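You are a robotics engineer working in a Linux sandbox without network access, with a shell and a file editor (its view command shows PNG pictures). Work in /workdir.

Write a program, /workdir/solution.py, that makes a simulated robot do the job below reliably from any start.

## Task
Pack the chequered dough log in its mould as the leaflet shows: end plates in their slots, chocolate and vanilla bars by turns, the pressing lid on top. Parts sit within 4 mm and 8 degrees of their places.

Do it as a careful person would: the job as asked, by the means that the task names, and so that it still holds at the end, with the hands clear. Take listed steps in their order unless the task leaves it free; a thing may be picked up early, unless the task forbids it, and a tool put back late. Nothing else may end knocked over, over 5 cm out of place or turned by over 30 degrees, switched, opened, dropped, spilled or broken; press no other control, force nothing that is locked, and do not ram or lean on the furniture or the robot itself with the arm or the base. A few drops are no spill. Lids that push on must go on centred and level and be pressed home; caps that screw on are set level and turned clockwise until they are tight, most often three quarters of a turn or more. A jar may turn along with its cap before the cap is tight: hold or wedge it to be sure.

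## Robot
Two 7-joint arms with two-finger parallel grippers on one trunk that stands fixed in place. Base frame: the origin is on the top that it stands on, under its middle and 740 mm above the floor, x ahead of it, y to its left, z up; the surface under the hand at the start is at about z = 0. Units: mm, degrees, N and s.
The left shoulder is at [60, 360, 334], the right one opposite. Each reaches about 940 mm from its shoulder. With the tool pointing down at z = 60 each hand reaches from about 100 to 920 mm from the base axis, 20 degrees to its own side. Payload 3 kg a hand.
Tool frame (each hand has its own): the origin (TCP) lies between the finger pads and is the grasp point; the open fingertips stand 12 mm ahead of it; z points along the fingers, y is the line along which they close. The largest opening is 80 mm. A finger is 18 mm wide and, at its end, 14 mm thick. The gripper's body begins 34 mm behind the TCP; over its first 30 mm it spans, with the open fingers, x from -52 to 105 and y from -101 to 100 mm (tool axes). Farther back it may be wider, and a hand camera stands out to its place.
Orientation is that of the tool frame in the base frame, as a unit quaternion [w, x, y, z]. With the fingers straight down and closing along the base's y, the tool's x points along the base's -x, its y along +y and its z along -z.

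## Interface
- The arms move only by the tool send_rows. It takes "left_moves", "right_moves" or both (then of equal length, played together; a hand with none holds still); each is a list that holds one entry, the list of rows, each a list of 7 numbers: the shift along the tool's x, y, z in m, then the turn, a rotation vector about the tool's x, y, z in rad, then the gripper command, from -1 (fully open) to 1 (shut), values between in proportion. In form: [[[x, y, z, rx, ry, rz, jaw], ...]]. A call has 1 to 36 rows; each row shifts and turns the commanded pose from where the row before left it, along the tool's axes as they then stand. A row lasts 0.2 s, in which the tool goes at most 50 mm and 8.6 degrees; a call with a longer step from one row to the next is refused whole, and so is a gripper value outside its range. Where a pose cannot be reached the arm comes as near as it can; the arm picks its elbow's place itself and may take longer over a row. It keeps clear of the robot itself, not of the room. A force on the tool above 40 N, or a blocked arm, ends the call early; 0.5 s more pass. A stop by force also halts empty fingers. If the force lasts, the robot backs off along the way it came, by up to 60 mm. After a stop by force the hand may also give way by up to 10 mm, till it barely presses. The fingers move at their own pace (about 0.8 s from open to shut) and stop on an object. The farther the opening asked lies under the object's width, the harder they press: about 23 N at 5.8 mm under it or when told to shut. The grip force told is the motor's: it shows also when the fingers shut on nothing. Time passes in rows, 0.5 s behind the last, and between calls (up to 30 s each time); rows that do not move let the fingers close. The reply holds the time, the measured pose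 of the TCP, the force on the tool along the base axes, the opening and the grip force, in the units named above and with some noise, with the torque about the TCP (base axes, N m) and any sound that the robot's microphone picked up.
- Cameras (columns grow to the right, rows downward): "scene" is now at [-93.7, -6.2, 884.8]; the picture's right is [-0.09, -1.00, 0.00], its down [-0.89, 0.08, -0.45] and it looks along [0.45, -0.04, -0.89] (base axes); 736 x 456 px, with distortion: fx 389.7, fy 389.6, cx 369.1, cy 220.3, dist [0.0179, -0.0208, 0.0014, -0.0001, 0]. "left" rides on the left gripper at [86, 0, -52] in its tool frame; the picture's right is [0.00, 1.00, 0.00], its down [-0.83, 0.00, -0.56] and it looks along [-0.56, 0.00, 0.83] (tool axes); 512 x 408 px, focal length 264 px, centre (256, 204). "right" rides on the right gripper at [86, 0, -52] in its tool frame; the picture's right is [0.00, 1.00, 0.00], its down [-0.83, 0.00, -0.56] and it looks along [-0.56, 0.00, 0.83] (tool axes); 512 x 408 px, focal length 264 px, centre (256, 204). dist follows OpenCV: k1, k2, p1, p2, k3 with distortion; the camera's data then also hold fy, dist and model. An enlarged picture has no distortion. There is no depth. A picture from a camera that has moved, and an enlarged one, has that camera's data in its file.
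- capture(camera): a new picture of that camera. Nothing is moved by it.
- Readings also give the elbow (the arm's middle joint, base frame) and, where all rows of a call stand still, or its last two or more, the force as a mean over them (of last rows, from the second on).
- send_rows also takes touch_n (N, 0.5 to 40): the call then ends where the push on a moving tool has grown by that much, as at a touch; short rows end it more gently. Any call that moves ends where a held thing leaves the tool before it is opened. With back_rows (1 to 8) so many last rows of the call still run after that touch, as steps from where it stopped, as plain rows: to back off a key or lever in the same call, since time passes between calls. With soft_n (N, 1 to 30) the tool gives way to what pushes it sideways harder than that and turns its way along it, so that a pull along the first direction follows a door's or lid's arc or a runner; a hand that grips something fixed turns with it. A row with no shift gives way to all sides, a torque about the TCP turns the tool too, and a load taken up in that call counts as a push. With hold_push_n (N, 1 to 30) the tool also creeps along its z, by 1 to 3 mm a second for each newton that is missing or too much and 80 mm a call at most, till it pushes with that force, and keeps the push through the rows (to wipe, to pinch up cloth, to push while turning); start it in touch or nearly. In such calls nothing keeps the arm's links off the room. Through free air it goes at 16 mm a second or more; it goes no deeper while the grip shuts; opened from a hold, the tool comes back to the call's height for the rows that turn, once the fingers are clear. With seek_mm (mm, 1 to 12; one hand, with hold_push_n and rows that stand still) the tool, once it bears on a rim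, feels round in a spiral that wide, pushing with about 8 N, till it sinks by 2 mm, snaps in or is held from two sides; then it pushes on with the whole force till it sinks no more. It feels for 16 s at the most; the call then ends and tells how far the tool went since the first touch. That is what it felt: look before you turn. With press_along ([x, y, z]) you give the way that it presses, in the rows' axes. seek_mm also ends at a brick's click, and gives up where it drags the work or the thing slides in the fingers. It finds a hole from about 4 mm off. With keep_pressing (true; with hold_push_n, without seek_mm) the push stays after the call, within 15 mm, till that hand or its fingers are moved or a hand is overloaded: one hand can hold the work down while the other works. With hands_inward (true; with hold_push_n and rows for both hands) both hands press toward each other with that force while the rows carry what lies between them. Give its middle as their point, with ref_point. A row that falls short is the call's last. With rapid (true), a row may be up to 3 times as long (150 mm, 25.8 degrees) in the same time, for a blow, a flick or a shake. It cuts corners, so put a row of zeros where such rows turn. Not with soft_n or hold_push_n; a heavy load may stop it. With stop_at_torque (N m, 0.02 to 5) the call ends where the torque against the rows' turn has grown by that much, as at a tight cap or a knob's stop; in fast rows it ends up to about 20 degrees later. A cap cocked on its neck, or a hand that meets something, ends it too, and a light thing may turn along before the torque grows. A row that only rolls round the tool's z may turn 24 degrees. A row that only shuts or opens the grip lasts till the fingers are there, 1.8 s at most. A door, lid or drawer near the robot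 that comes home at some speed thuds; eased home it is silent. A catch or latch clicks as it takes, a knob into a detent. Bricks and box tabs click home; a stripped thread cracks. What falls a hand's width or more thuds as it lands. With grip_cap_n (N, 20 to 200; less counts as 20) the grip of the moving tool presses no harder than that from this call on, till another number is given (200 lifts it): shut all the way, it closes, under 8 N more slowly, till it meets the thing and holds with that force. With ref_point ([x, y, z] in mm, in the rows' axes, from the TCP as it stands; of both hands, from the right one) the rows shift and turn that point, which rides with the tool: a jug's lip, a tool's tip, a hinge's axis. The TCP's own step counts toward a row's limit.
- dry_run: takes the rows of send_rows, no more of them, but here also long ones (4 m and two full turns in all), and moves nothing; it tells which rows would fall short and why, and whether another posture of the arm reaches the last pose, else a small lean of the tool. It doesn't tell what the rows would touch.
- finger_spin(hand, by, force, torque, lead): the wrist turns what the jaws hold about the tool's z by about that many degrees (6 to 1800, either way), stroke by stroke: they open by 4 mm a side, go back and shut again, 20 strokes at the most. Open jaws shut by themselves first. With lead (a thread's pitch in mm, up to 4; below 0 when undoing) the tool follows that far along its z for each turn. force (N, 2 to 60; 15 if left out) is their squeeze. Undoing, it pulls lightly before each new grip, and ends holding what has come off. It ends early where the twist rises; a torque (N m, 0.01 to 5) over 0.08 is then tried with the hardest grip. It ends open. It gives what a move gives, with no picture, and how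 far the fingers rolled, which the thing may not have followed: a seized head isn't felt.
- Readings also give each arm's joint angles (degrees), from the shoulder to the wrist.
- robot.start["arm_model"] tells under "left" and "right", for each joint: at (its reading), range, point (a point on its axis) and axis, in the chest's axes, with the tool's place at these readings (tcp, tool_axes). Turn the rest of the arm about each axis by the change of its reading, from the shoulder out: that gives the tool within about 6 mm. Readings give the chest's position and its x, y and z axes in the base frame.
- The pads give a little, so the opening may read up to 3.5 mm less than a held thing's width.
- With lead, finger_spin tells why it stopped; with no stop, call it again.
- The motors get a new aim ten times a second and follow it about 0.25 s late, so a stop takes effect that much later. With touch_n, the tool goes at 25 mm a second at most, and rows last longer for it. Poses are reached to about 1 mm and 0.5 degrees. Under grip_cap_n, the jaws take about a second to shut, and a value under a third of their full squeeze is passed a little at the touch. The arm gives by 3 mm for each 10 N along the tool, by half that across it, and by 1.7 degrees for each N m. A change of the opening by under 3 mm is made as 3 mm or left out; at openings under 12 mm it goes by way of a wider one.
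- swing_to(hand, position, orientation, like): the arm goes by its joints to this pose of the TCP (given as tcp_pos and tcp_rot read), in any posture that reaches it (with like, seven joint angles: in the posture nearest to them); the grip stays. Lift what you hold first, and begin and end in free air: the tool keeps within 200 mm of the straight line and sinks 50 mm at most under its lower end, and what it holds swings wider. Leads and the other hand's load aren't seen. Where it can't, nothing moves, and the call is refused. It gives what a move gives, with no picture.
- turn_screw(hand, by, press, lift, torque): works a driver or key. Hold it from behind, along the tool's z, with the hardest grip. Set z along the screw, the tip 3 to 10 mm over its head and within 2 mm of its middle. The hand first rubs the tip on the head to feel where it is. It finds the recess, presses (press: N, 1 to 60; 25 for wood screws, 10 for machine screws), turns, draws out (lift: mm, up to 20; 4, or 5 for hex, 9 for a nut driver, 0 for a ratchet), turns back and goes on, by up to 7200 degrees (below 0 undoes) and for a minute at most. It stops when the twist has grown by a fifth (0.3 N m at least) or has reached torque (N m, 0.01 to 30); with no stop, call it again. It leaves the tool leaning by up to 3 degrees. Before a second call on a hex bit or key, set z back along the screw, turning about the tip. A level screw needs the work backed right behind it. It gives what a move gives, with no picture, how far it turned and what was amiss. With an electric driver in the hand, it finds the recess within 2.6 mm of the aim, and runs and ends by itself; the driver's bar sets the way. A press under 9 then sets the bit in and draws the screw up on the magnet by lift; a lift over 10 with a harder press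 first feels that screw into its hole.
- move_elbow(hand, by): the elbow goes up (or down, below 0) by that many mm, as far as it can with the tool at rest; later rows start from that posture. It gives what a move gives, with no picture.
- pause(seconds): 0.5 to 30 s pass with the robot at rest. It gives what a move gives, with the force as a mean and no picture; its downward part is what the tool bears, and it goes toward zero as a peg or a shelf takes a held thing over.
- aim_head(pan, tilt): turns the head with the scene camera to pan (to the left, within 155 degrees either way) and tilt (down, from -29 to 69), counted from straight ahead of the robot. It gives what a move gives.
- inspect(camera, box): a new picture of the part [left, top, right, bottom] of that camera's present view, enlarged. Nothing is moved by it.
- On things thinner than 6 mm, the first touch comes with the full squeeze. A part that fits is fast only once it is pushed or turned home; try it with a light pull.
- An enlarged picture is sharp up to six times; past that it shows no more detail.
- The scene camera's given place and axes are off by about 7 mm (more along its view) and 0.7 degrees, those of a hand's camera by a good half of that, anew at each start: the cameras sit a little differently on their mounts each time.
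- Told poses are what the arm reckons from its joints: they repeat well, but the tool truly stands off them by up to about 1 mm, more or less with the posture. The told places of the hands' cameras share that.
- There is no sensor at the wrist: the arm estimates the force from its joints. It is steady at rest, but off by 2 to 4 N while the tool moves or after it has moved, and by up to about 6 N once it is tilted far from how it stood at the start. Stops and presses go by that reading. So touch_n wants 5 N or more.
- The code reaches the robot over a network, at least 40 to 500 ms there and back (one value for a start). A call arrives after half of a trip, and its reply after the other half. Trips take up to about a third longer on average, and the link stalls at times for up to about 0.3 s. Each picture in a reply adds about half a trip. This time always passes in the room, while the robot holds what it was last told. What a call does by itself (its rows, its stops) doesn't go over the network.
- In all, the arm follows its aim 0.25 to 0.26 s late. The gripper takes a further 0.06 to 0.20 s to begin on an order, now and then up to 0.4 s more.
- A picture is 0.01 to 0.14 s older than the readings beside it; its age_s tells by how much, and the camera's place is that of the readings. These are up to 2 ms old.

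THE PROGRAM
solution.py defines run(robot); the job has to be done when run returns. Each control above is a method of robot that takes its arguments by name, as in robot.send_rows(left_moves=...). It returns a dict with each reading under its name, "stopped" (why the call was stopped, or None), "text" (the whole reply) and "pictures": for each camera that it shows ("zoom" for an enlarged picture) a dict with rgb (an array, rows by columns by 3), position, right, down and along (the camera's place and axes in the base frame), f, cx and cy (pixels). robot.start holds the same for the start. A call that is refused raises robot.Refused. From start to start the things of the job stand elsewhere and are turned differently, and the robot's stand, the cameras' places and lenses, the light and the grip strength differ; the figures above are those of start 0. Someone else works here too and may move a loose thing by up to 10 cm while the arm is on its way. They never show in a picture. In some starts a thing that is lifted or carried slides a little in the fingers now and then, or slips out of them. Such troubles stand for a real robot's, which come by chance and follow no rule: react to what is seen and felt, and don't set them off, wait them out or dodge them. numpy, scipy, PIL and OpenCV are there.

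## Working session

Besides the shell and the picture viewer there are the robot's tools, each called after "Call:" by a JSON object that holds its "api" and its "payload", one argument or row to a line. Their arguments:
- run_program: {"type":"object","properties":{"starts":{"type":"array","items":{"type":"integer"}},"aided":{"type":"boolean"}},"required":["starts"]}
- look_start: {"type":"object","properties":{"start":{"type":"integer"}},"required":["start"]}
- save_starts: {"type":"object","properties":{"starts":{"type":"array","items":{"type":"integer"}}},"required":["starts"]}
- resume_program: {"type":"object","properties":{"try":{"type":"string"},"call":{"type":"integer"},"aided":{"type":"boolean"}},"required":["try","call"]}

Start 0 reads:
clock: 0.0
left_tcp_pos: [586.5, 320.7, 257.2]
left_tcp_rot: [0.0, -0.001, 1.0, -0.001]
left_wrist_force: [0.0, 0.0, 0.0]
left_moment: [0.0, 0.0, 0.0]
left_grip_width: 80.0
left_grasp_force: 0.2
left_joint angles: [4.8, 1.8, -0.6, 128.1, 0.1, 50.1, 4.3]
left_elbow: [152.1, 353.0, 647.0]
right_tcp_pos: [610.0, -205.7, 358.4]
right_tcp_rot: [0.001, -0.001, 1.0, -0.001]
right_wrist_force: [0.0, 0.0, 0.0]
right_moment: [0.0, 0.0, 0.0]
right_grip_width: 80.0
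right_grasp_force: 0.1
right_joint angles: [10.7, 2.9, 5.0, 111.0, -0.4, 66.0, 15.9]
right_elbow: [155.0, -334.8, 645.0]
chest position: [-0.1, -0.1, 334.1]
chest axes: [[1.0, 0.0, 0.0], [0.0, 1.0, 0.0], [0.0, 0.0, 1.0]]
head pan, tilt: [-5.3, 63.4]
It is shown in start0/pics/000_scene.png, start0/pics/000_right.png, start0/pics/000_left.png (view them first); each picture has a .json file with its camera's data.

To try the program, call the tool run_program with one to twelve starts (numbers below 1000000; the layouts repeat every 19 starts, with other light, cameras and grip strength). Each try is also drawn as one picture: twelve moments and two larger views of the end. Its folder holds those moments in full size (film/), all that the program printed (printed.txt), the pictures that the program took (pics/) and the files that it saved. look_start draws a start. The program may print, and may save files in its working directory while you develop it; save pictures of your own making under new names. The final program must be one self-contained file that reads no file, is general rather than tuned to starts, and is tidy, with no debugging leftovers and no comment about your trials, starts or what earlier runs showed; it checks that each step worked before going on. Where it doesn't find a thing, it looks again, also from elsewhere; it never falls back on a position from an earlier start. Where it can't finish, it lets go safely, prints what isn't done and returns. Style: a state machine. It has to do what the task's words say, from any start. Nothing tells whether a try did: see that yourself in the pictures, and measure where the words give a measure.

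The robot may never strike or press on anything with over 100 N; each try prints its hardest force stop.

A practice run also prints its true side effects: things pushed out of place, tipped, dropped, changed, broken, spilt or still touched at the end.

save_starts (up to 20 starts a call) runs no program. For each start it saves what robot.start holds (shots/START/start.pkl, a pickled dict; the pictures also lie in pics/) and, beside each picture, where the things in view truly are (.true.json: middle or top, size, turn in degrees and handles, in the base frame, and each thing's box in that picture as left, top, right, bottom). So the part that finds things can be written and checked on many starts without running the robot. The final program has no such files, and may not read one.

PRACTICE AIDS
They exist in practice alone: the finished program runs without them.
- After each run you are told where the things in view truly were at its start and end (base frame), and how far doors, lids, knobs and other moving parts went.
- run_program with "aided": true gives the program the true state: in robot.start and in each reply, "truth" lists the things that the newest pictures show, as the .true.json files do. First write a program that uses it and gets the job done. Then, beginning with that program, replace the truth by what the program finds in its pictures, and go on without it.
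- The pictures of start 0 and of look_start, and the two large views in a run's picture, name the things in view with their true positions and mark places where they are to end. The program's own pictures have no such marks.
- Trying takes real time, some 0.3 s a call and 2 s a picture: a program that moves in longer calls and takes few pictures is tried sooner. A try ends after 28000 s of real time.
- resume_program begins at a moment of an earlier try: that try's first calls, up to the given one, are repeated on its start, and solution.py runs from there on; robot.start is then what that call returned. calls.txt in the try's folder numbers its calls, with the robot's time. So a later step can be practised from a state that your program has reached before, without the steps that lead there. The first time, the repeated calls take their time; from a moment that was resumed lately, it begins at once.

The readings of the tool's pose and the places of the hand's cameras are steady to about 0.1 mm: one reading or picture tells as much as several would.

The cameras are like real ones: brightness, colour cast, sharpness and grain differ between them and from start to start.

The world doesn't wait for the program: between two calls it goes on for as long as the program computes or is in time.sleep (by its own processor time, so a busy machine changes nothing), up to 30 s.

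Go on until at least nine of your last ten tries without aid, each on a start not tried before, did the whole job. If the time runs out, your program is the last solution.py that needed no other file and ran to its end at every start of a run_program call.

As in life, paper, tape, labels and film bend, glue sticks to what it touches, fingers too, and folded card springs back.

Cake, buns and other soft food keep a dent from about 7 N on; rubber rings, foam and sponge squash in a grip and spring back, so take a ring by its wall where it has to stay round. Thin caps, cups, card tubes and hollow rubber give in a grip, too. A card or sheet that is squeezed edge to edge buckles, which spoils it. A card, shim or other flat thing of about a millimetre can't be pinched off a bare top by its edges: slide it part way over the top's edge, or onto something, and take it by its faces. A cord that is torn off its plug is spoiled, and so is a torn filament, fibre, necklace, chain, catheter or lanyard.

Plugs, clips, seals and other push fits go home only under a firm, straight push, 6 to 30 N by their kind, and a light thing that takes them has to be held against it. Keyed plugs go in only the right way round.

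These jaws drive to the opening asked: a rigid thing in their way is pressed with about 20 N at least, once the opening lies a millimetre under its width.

```bash
cd /workdir; ls -laR . | head -50; cat start0/pics/*.json; python3 -V; nproc; free -g
```

```text
.:
total 16
drwxr-xr-x  4 agent agent 4096 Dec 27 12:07 .
drwxr-xr-x 22 root  root  4096 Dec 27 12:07 ..
drwxr-xr-x  2 agent agent 4096 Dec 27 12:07 pics
drwxr-xr-x  3 agent agent 4096 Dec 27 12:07 start0

./pics:
total 8
drwxr-xr-x 2 agent agent 4096 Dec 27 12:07 .
drwxr-xr-x 4 agent agent 4096 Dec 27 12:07 ..

./start0:
total 12
drwxr-xr-x 3 agent agent 4096 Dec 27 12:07 .
drwxr-xr-x 4 agent agent 4096 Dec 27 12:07 ..
drwxr-xr-x 2 agent agent 4096 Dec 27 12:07 pics

./start0/pics:
total 1000
drwxr-xr-x 2 agent agent   4096 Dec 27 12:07 .
drwxr-xr-x 3 agent agent   4096 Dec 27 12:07 ..
-rw-r--r-- 1 agent agent    194 Jan  1  1970 000_left.json
-rw-r--r-- 1 agent agent 261662 Jan  1  1970 000_left.png
-rw-r--r-- 1 agent agent    195 Jan  1  1970 000_right.json
-rw-r--r-- 1 agent agent 288322 Jan  1  1970 000_right.png
-rw-r--r-- 1 agent agent    272 Jan  1  1970 000_scene.json
-rw-r--r-- 1 agent agent 447008 Jan  1  1970 000_scene.png
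{"position": [499.3, 319.4, 308.8], "right": [-0.0017, 1.0, -0.0017], "down": [0.8265, 0.0024, 0.5629], "along": [0.5629, -0.0004, -0.8265], "f": 263.6, "cx": 256.0, "cy": 204.0, "age_s": 0.057}{"position": [523.4, -206.0, 410.7], "right": [-0.0005, 1.0, -0.0017], "down": [0.8253, 0.0013, 0.5647], "along": [0.5647, -0.0012, -0.8253], "f": 263.6, "cx": 256.0, "cy": 204.0, "age_s": 0.036}{"position": [-93.7, -6.2, 884.8], "right": [-0.093, -0.9957, 0.0], "down": [-0.8904, 0.0832, -0.4476], "along": [0.4456, -0.0416, -0.8942], "f": 389.7, "cx": 369.1, "cy": 220.3, "fy": 389.6, "dist": [0.0179, -0.0208, 0.0014, -0.0001, 0], "model": "radial", "age_s": 0.04}Python 3.13.15
2
               total        used        free      shared  buff/cache   available
Mem:               3           0           3           0           0           3
Swap:              0           0           0
```

View /workdir/start0/pics/000_scene.png

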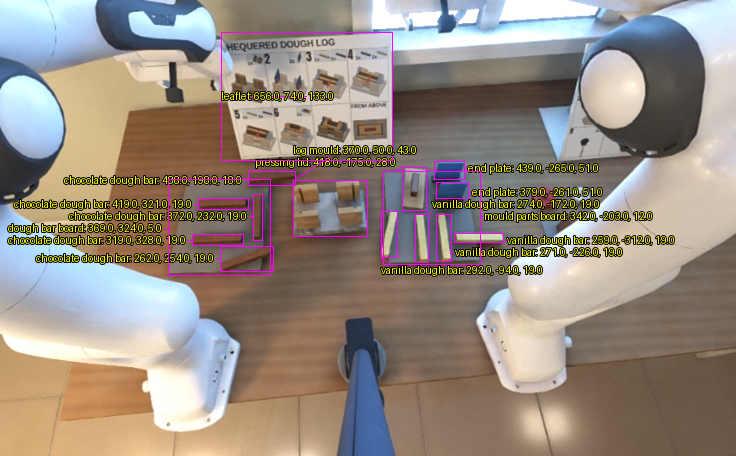

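View /workdir/start0/pics/000_left.png

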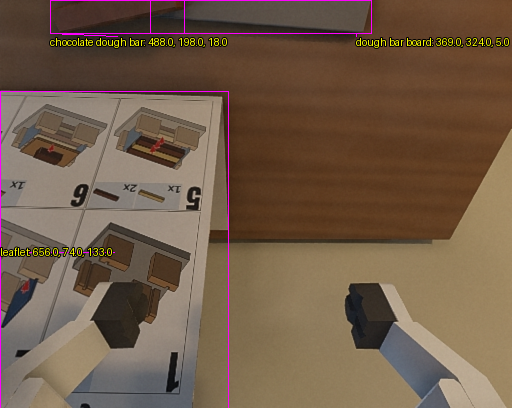

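View /workdir/start0/pics/000_right.png

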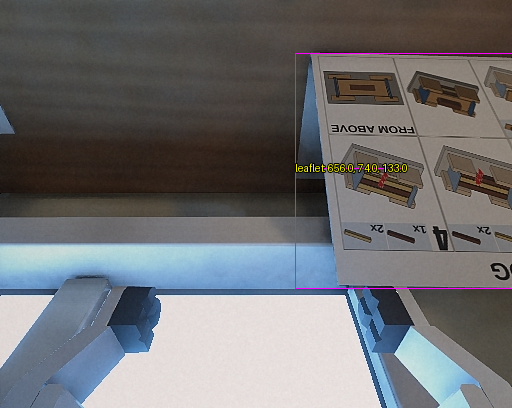

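Call:
{"api": "save_starts", "payload": {
  "starts": [0,1,2,3,4,5,6,7,8,9,10,11,12,13,14,15,16,17,18]
}}

```text
shots/0: start.pkl, pics/000_scene.true.json, pics/000_right.true.json, pics/000_left.true.json
shots/1: start.pkl, pics/000_scene.true.json, pics/000_right.true.json, pics/000_left.true.json
shots/2: start.pkl, pics/000_scene.true.json, pics/000_right.true.json, pics/000_left.true.json
shots/3: start.pkl, pics/000_scene.true.json, pics/000_right.true.json, pics/000_left.true.json
shots/4: start.pkl, pics/000_scene.true.json, pics/000_right.true.json, pics/000_left.true.json
shots/5: start.pkl, pics/000_scene.true.json, pics/000_right.true.json, pics/000_left.true.json
shots/6: start.pkl, pics/000_scene.true.json, pics/000_right.true.json, pics/000_left.true.json
shots/7: start.pkl, pics/000_scene.true.json, pics/000_right.true.json, pics/000_left.true.json
shots/8: start.pkl, pics/000_scene.true.json, pics/000_right.true.json, pics/000_left.true.json
shots/9: start.pkl, pics/000_scene.true.json, pics/000_right.true.json, pics/000_left.true.json
shots/10: start.pkl, pics/000_scene.true.json, pics/000_right.true.json, pics/000_left.true.json
shots/11: start.pkl, pics/000_scene.true.json, pics/000_right.true.json, pics/000_left.true.json
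shots/12: start.pkl, pics/000_scene.true.json, pics/000_right.true.json, pics/000_left.true.json
shots/13: start.pkl, pics/000_scene.true.json, pics/000_right.true.json, pics/000_left.true.json
shots/14: start.pkl, pics/000_scene.true.json, pics/000_right.true.json, pics/000_left.true.json
shots/15: start.pkl, pics/000_scene.true.json, pics/000_right.true.json, pics/000_left.true.json
shots/16: start.pkl, pics/000_scene.true.json, pics/000_right.true.json, pics/000_left.true.json
shots/17: start.pkl, pics/000_scene.true.json, pics/000_right.true.json, pics/000_left.true.json
shots/18: start.pkl, pics/000_scene.true.json, pics/000_right.true.json, pics/000_left.true.json
```

Call:
{"api": "look_start", "payload": {
  "start": 1
}}

```text
clock: 0.0
left_tcp_pos: [540.6, 171.2, 319.6]
left_tcp_rot: [0.0, 0.0, 1.0, 0.0]
left_wrist_force: [0.0, 0.0, 0.0]
left_moment: [0.0, 0.0, 0.0]
left_grip_width: 80.0
left_grasp_force: 0.1
left_joint angles: [14.2, -4.6, 7.2, 125.8, 0.7, 58.7, 21.0]
left_elbow: [112.1, 335.9, 656.0]
right_tcp_pos: [459.2, -289.9, 272.1]
right_tcp_rot: [0.001, 0.0, 1.0, 0.0]
right_wrist_force: [0.0, 0.0, 0.0]
right_moment: [0.0, 0.0, 0.0]
right_grip_width: 80.0
right_grasp_force: 0.0
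right_joint angles: [4.9, -20.3, 5.1, 149.7, 2.3, 50.5, 8.2]
right_elbow: [27.0, -355.0, 659.1]
chest position: [-0.1, 0.0, 334.1]
chest axes: [[1.0, 0.0, 0.0], [0.0, 1.0, 0.0], [0.0, 0.0, 1.0]]
head pan, tilt: [-1.5, 63.6]
pictures: runs/002_start1/pics/000_scene.png, runs/002_start1/pics/000_right.png, runs/002_start1/pics/000_left.png
```

```bash
cd /workdir; ls -R shots/0 runs; cat shots/0/pics/000_scene.true.json; echo; python3 -c "
import pickle
d=pickle.load(open('shots/0/start.pkl','rb'))
for k,v in d.items():
    if k=='pictures':
        for c,p in v.items(): print(c,{a:(b if a!='rgb' else b.shape) for a,b in p.items()})
    else: print(k,v)
"; pip list 2>/dev/null
```

```text
runs:
002_start1

runs/002_start1:
pics

runs/002_start1/pics:
000_left.json
000_left.png
000_right.json
000_right.png
000_scene.json
000_scene.png

shots/0:
pics
start.pkl

shots/0/pics:
000_left.json
000_left.png
000_left.true.json
000_right.json
000_right.png
000_right.true.json
000_scene.json
000_scene.png
000_scene.true.json
{"time_s": 0.0, "things": [{"name": "chocolate dough bar", "centre": [262.0, 254.0, 19.0], "size": [120.0, 18.0, 18.0], "yaw": -74.0, "tilt": 0, "foot_top_z": [10.0, 28.0], "box": [220, 246, 273, 271]}, {"name": "vanilla dough bar", "centre": [292.0, -94.0, 19.0], "size": [120.0, 18.0, 18.0], "yaw": -18.0, "tilt": 0, "foot_top_z": [10.0, 28.0], "box": [381, 211, 397, 257]}, {"name": "chocolate dough bar", "centre": [319.0, 328.0, 19.0], "size": [120.0, 18.0, 18.0], "yaw": -94.0, "tilt": 0, "foot_top_z": [10.0, 28.0], "box": [192, 234, 243, 245]}, {"name": "vanilla dough bar", "centre": [274.0, -172.0, 19.0], "size": [120.0, 18.0, 18.0], "yaw": -4.0, "tilt": 0, "foot_top_z": [10.0, 28.0], "box": [415, 214, 428, 262]}, {"name": "chocolate dough bar", "centre": [372.0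, 232.0, 19.0], "size": [120.0, 18.0, 18.0], "yaw": -180.0, "tilt": 0, "foot_top_z": [10.0, 28.0], "box": [253, 194, 262, 240]}, {"name": "vanilla dough bar", "centre": [271.0, -226.0, 19.0], "size": [120.0, 18.0, 18.0], "yaw": -4.0, "tilt": 0, "foot_top_z": [10.0, 28.0], "box": [436, 214, 451, 261]}, {"name": "chocolate dough bar", "centre": [419.0, 321.0, 19.0], "size": [120.0, 18.0, 18.0], "yaw": -94.0, "tilt": 0, "foot_top_z": [10.0, 28.0], "box": [198, 198, 248, 209]}, {"name": "vanilla dough bar", "centre": [259.0, -312.0, 19.0], "size": [120.0, 18.0, 18.0], "yaw": 88.0, "tilt": 9, "foot_top_z": [0.0, 37.0], "box": [454, 233, 503, 242]}, {"name": "chocolate dough bar", "centre": [488.0, 198.0, 18.0], "size": [120.0, 18.0, 18.0], "yaw": 99.0, "tilt": 9, "foot_top_z": [0.0, 36.0], "box": [248, 171, 295, 185]}, {"name": "end plate", "centre": [379.0, -261.0, 51.0], "size": [65.0, 5.0, 82.0], "yaw": -94.0, "tilt": 0, "foot_top_z": [10.0, 92.0], "box": [436, 182, 468, 198]}, {"name": "end plate", "centre": [439.0, -265.0, 51.0], "size": [65.0, 5.0, 82.0], "yaw": -94.0, "tilt": 0, "foot_top_z": [10.0, 92.0], "box": [434, 161, 464, 179]}, {"name": "pressing lid", "centre": [418.0, -175.0, 28.0], "size": [120.0, 54.0, 36.0], "yaw": 167.0, "tilt": 0, "foot_top_z": [10.0, 46.0], "box": [402, 167, 426, 210]}, {"name": "leaflet", "centre": [656.0, 74.0, 133.0], "size": [420.0, 193.0, 265.0], "yaw": -91.0, "tilt": 0, "foot_top_z": [0.0, 265.0], "box": [221, 32, 392, 160]}, {"name": "dough bar board", "centre": [369.0, 324.0, 5.0], "size": [220.0, 260.0, 10.0], "yaw": -94.0, "tilt": 0, "foot_top_z": [0.0, 10.0], "box": [168, 179, 270, 275]}, {"name": "log mould", "centre": [370.0, 50.0, 43.0], "size": [180.0, 110.0, 86.0], "yaw": -90.0, "tilt": 0, "foot_top_z": [0.0, 86.0], "box":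 [293, 180, 367, 236]}, {"name": "mould parts board", "centre": [342.0, -203.0, 12.0], "size": [220.0, 260.0, 24.0], "yaw": -94.0, "tilt": 0, "foot_top_z": [0.0, 24.0], "box": [383, 171, 480, 264]}]}
stopped None
text clock: 0.0
left_tcp_pos: [586.5, 320.7, 257.2]
left_tcp_rot: [0.0, -0.001, 1.0, -0.001]
left_wrist_force: [0.0, 0.0, 0.0]
left_moment: [0.0, 0.0, 0.0]
left_grip_width: 80.0
left_grasp_force: 0.2
left_joint angles: [4.8, 1.8, -0.6, 128.1, 0.1, 50.1, 4.3]
left_elbow: [152.1, 353.0, 647.0]
right_tcp_pos: [610.0, -205.7, 358.4]
right_tcp_rot: [0.001, -0.001, 1.0, -0.001]
right_wrist_force: [0.0, 0.0, 0.0]
right_moment: [0.0, 0.0, 0.0]
right_grip_width: 80.0
right_grasp_force: 0.1
right_joint angles: [10.7, 2.9, 5.0, 111.0, -0.4, 66.0, 15.9]
right_elbow: [155.0, -334.8, 645.0]
chest position: [-0.1, -0.1, 334.1]
chest axes: [[1.0, 0.0, 0.0], [0.0, 1.0, 0.0], [0.0, 0.0, 1.0]]
head pan, tilt: [-5.3, 63.4]
clock 0.0
left_tcp_pos [586.5, 320.7, 257.2]
left_tcp_rot [0.0, -0.001, 1.0, -0.001]
left_wrist_force [0.0, 0.0, 0.0]
left_moment [0.0, 0.0, 0.0]
left_grip_width 80.0
left_grasp_force 0.2
left_joint angles [4.8, 1.8, -0.6, 128.1, 0.1, 50.1, 4.3]
left_elbow [152.1, 353.0, 647.0]
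right_tcp_pos [610.0, -205.7, 358.4]
right_tcp_rot [0.001, -0.001, 1.0, -0.001]
right_wrist_force [0.0, 0.0, 0.0]
right_moment [0.0, 0.0, 0.0]
right_grip_width 80.0
right_grasp_force 0.1
right_joint angles [10.7, 2.9, 5.0, 111.0, -0.4, 66.0, 15.9]
right_elbow [155.0, -334.8, 645.0]
chest position [-0.1, -0.1, 334.1]
chest axes [[1.0, 0.0, 0.0], [0.0, 1.0, 0.0], [0.0, 0.0, 1.0]]
head pan, tilt [-5.3, 63.4]
scene {'position': array([-93.7,  -6.2, 884.8]), 'right': array([-0.093 , -0.9957,  0.    ]), 'down': array([-0.8904,  0.0832, -0.4476]), 'along': array([ 0.4456, -0.0416, -0.8942]), 'f': 389.7, 'cx': 369.1, 'cy': 220.3, 'fy': 389.6, 'dist': array([ 0.0179, -0.0208,  0.0014, -0.0001,  0.    ]), 'model': 'radial', 'age_s': 0.04, 'rgb': (456, 736, 3)}
right {'position': array([ 523.4, -206. ,  410.7]), 'right': array([-5.0e-04,  1.0e+00, -1.7e-03]), 'down': array([0.8253, 0.0013, 0.5647]), 'along': array([ 0.5647, -0.0012, -0.8253]), 'f': 263.6, 'cx': 256.0, 'cy': 204.0, 'age_s': 0.036, 'rgb': (408, 512, 3)}
left {'position': array([499.3, 319.4, 308.8]), 'right': array([-0.0017,  1.    , -0.0017]), 'down': array([0.8265, 0.0024, 0.5629]), 'along': array([ 5.629e-01, -4.000e-04, -8.265e-01]), 'f': 263.6, 'cx': 256.0, 'cy': 204.0, 'age_s': 0.057, 'rgb': (408, 512, 3)}
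arm_model {'left': {'at': [4.84, 1.81, -0.59, 128.08, 0.09, 50.11, 4.34], 'range': [[-164.0, 164.0], [-99.0, 99.0], [-164.0, 164.0], [6.0, 174.0], [-164.0, 164.0], [-33.0, 179.0], [-209.0, 119.0]], 'point': [[60.0, 360.0, 0.0], [60.0, 360.0, 0.0], [70.0, 359.2, 315.9], [152.2, 353.0, 313.3], [498.8, 327.3, 130.2], [498.8, 327.3, 130.2], [586.5, 320.8, 23.2]], 'axis': [[0.0, 0.0, -1.0], [0.0844, 0.9964, 0.0], [-0.0316, 0.0027, -0.9995], [0.0741, 0.9972, 0.0003], [-0.7651, 0.0567, 0.6414], [0.0731, 0.9973, -0.0009], [0.0003, 0.0009, 1.0]], 'slides': [False, False, False, False, False, False, False], 'tcp': [586.5, 320.7, -76.8], 'tool_axes': [[-1.0, -0.0025, 0.0003], [-0.0025, 1.0, -0.0009], [-0.0003, -0.0009, -1.0]]}, 'right': {'at': [10.75, 2.92, 5.04, 110.99, -0.36, 66.02, 15.85], 'range': [[-164.0, 164.0], [-99.0, 99.0], [-164.0, 164.0], [6.0, 174.0], [-164.0, 164.0], [-33.0, 179.0], [-209.0, 119.0]], 'point': [[60.0, -360.0, 0.0], [60.0, -360.0, 0.0], [75.8, -357.0, 315.6], [155.1, -334.6, 311.4], [525.0, -229.6, 231.3], [525.0, -229.6, 231.3], [609.8, -205.6, 124.4]], 'axis': [[0.0, 0.0, 1.0], [-0.1865, 0.9825, 0.0], [0.0501, 0.0095, 0.9987], [-0.272, 0.9623, 0.0045], [0.8793, 0.2504, -0.4052], [-0.2745, 0.9616, -0.0013], [0.0017, -0.0009, -1.0]], 'slides': [False, False, False, False, False, False, False], 'tcp': [610.0, -205.7, 24.4], 'tool_axes': [[-1.0, -0.0014, -0.0017], [-0.0014, 1.0, -0.0009], [0.0017, -0.0009, -1.0]]}}
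```

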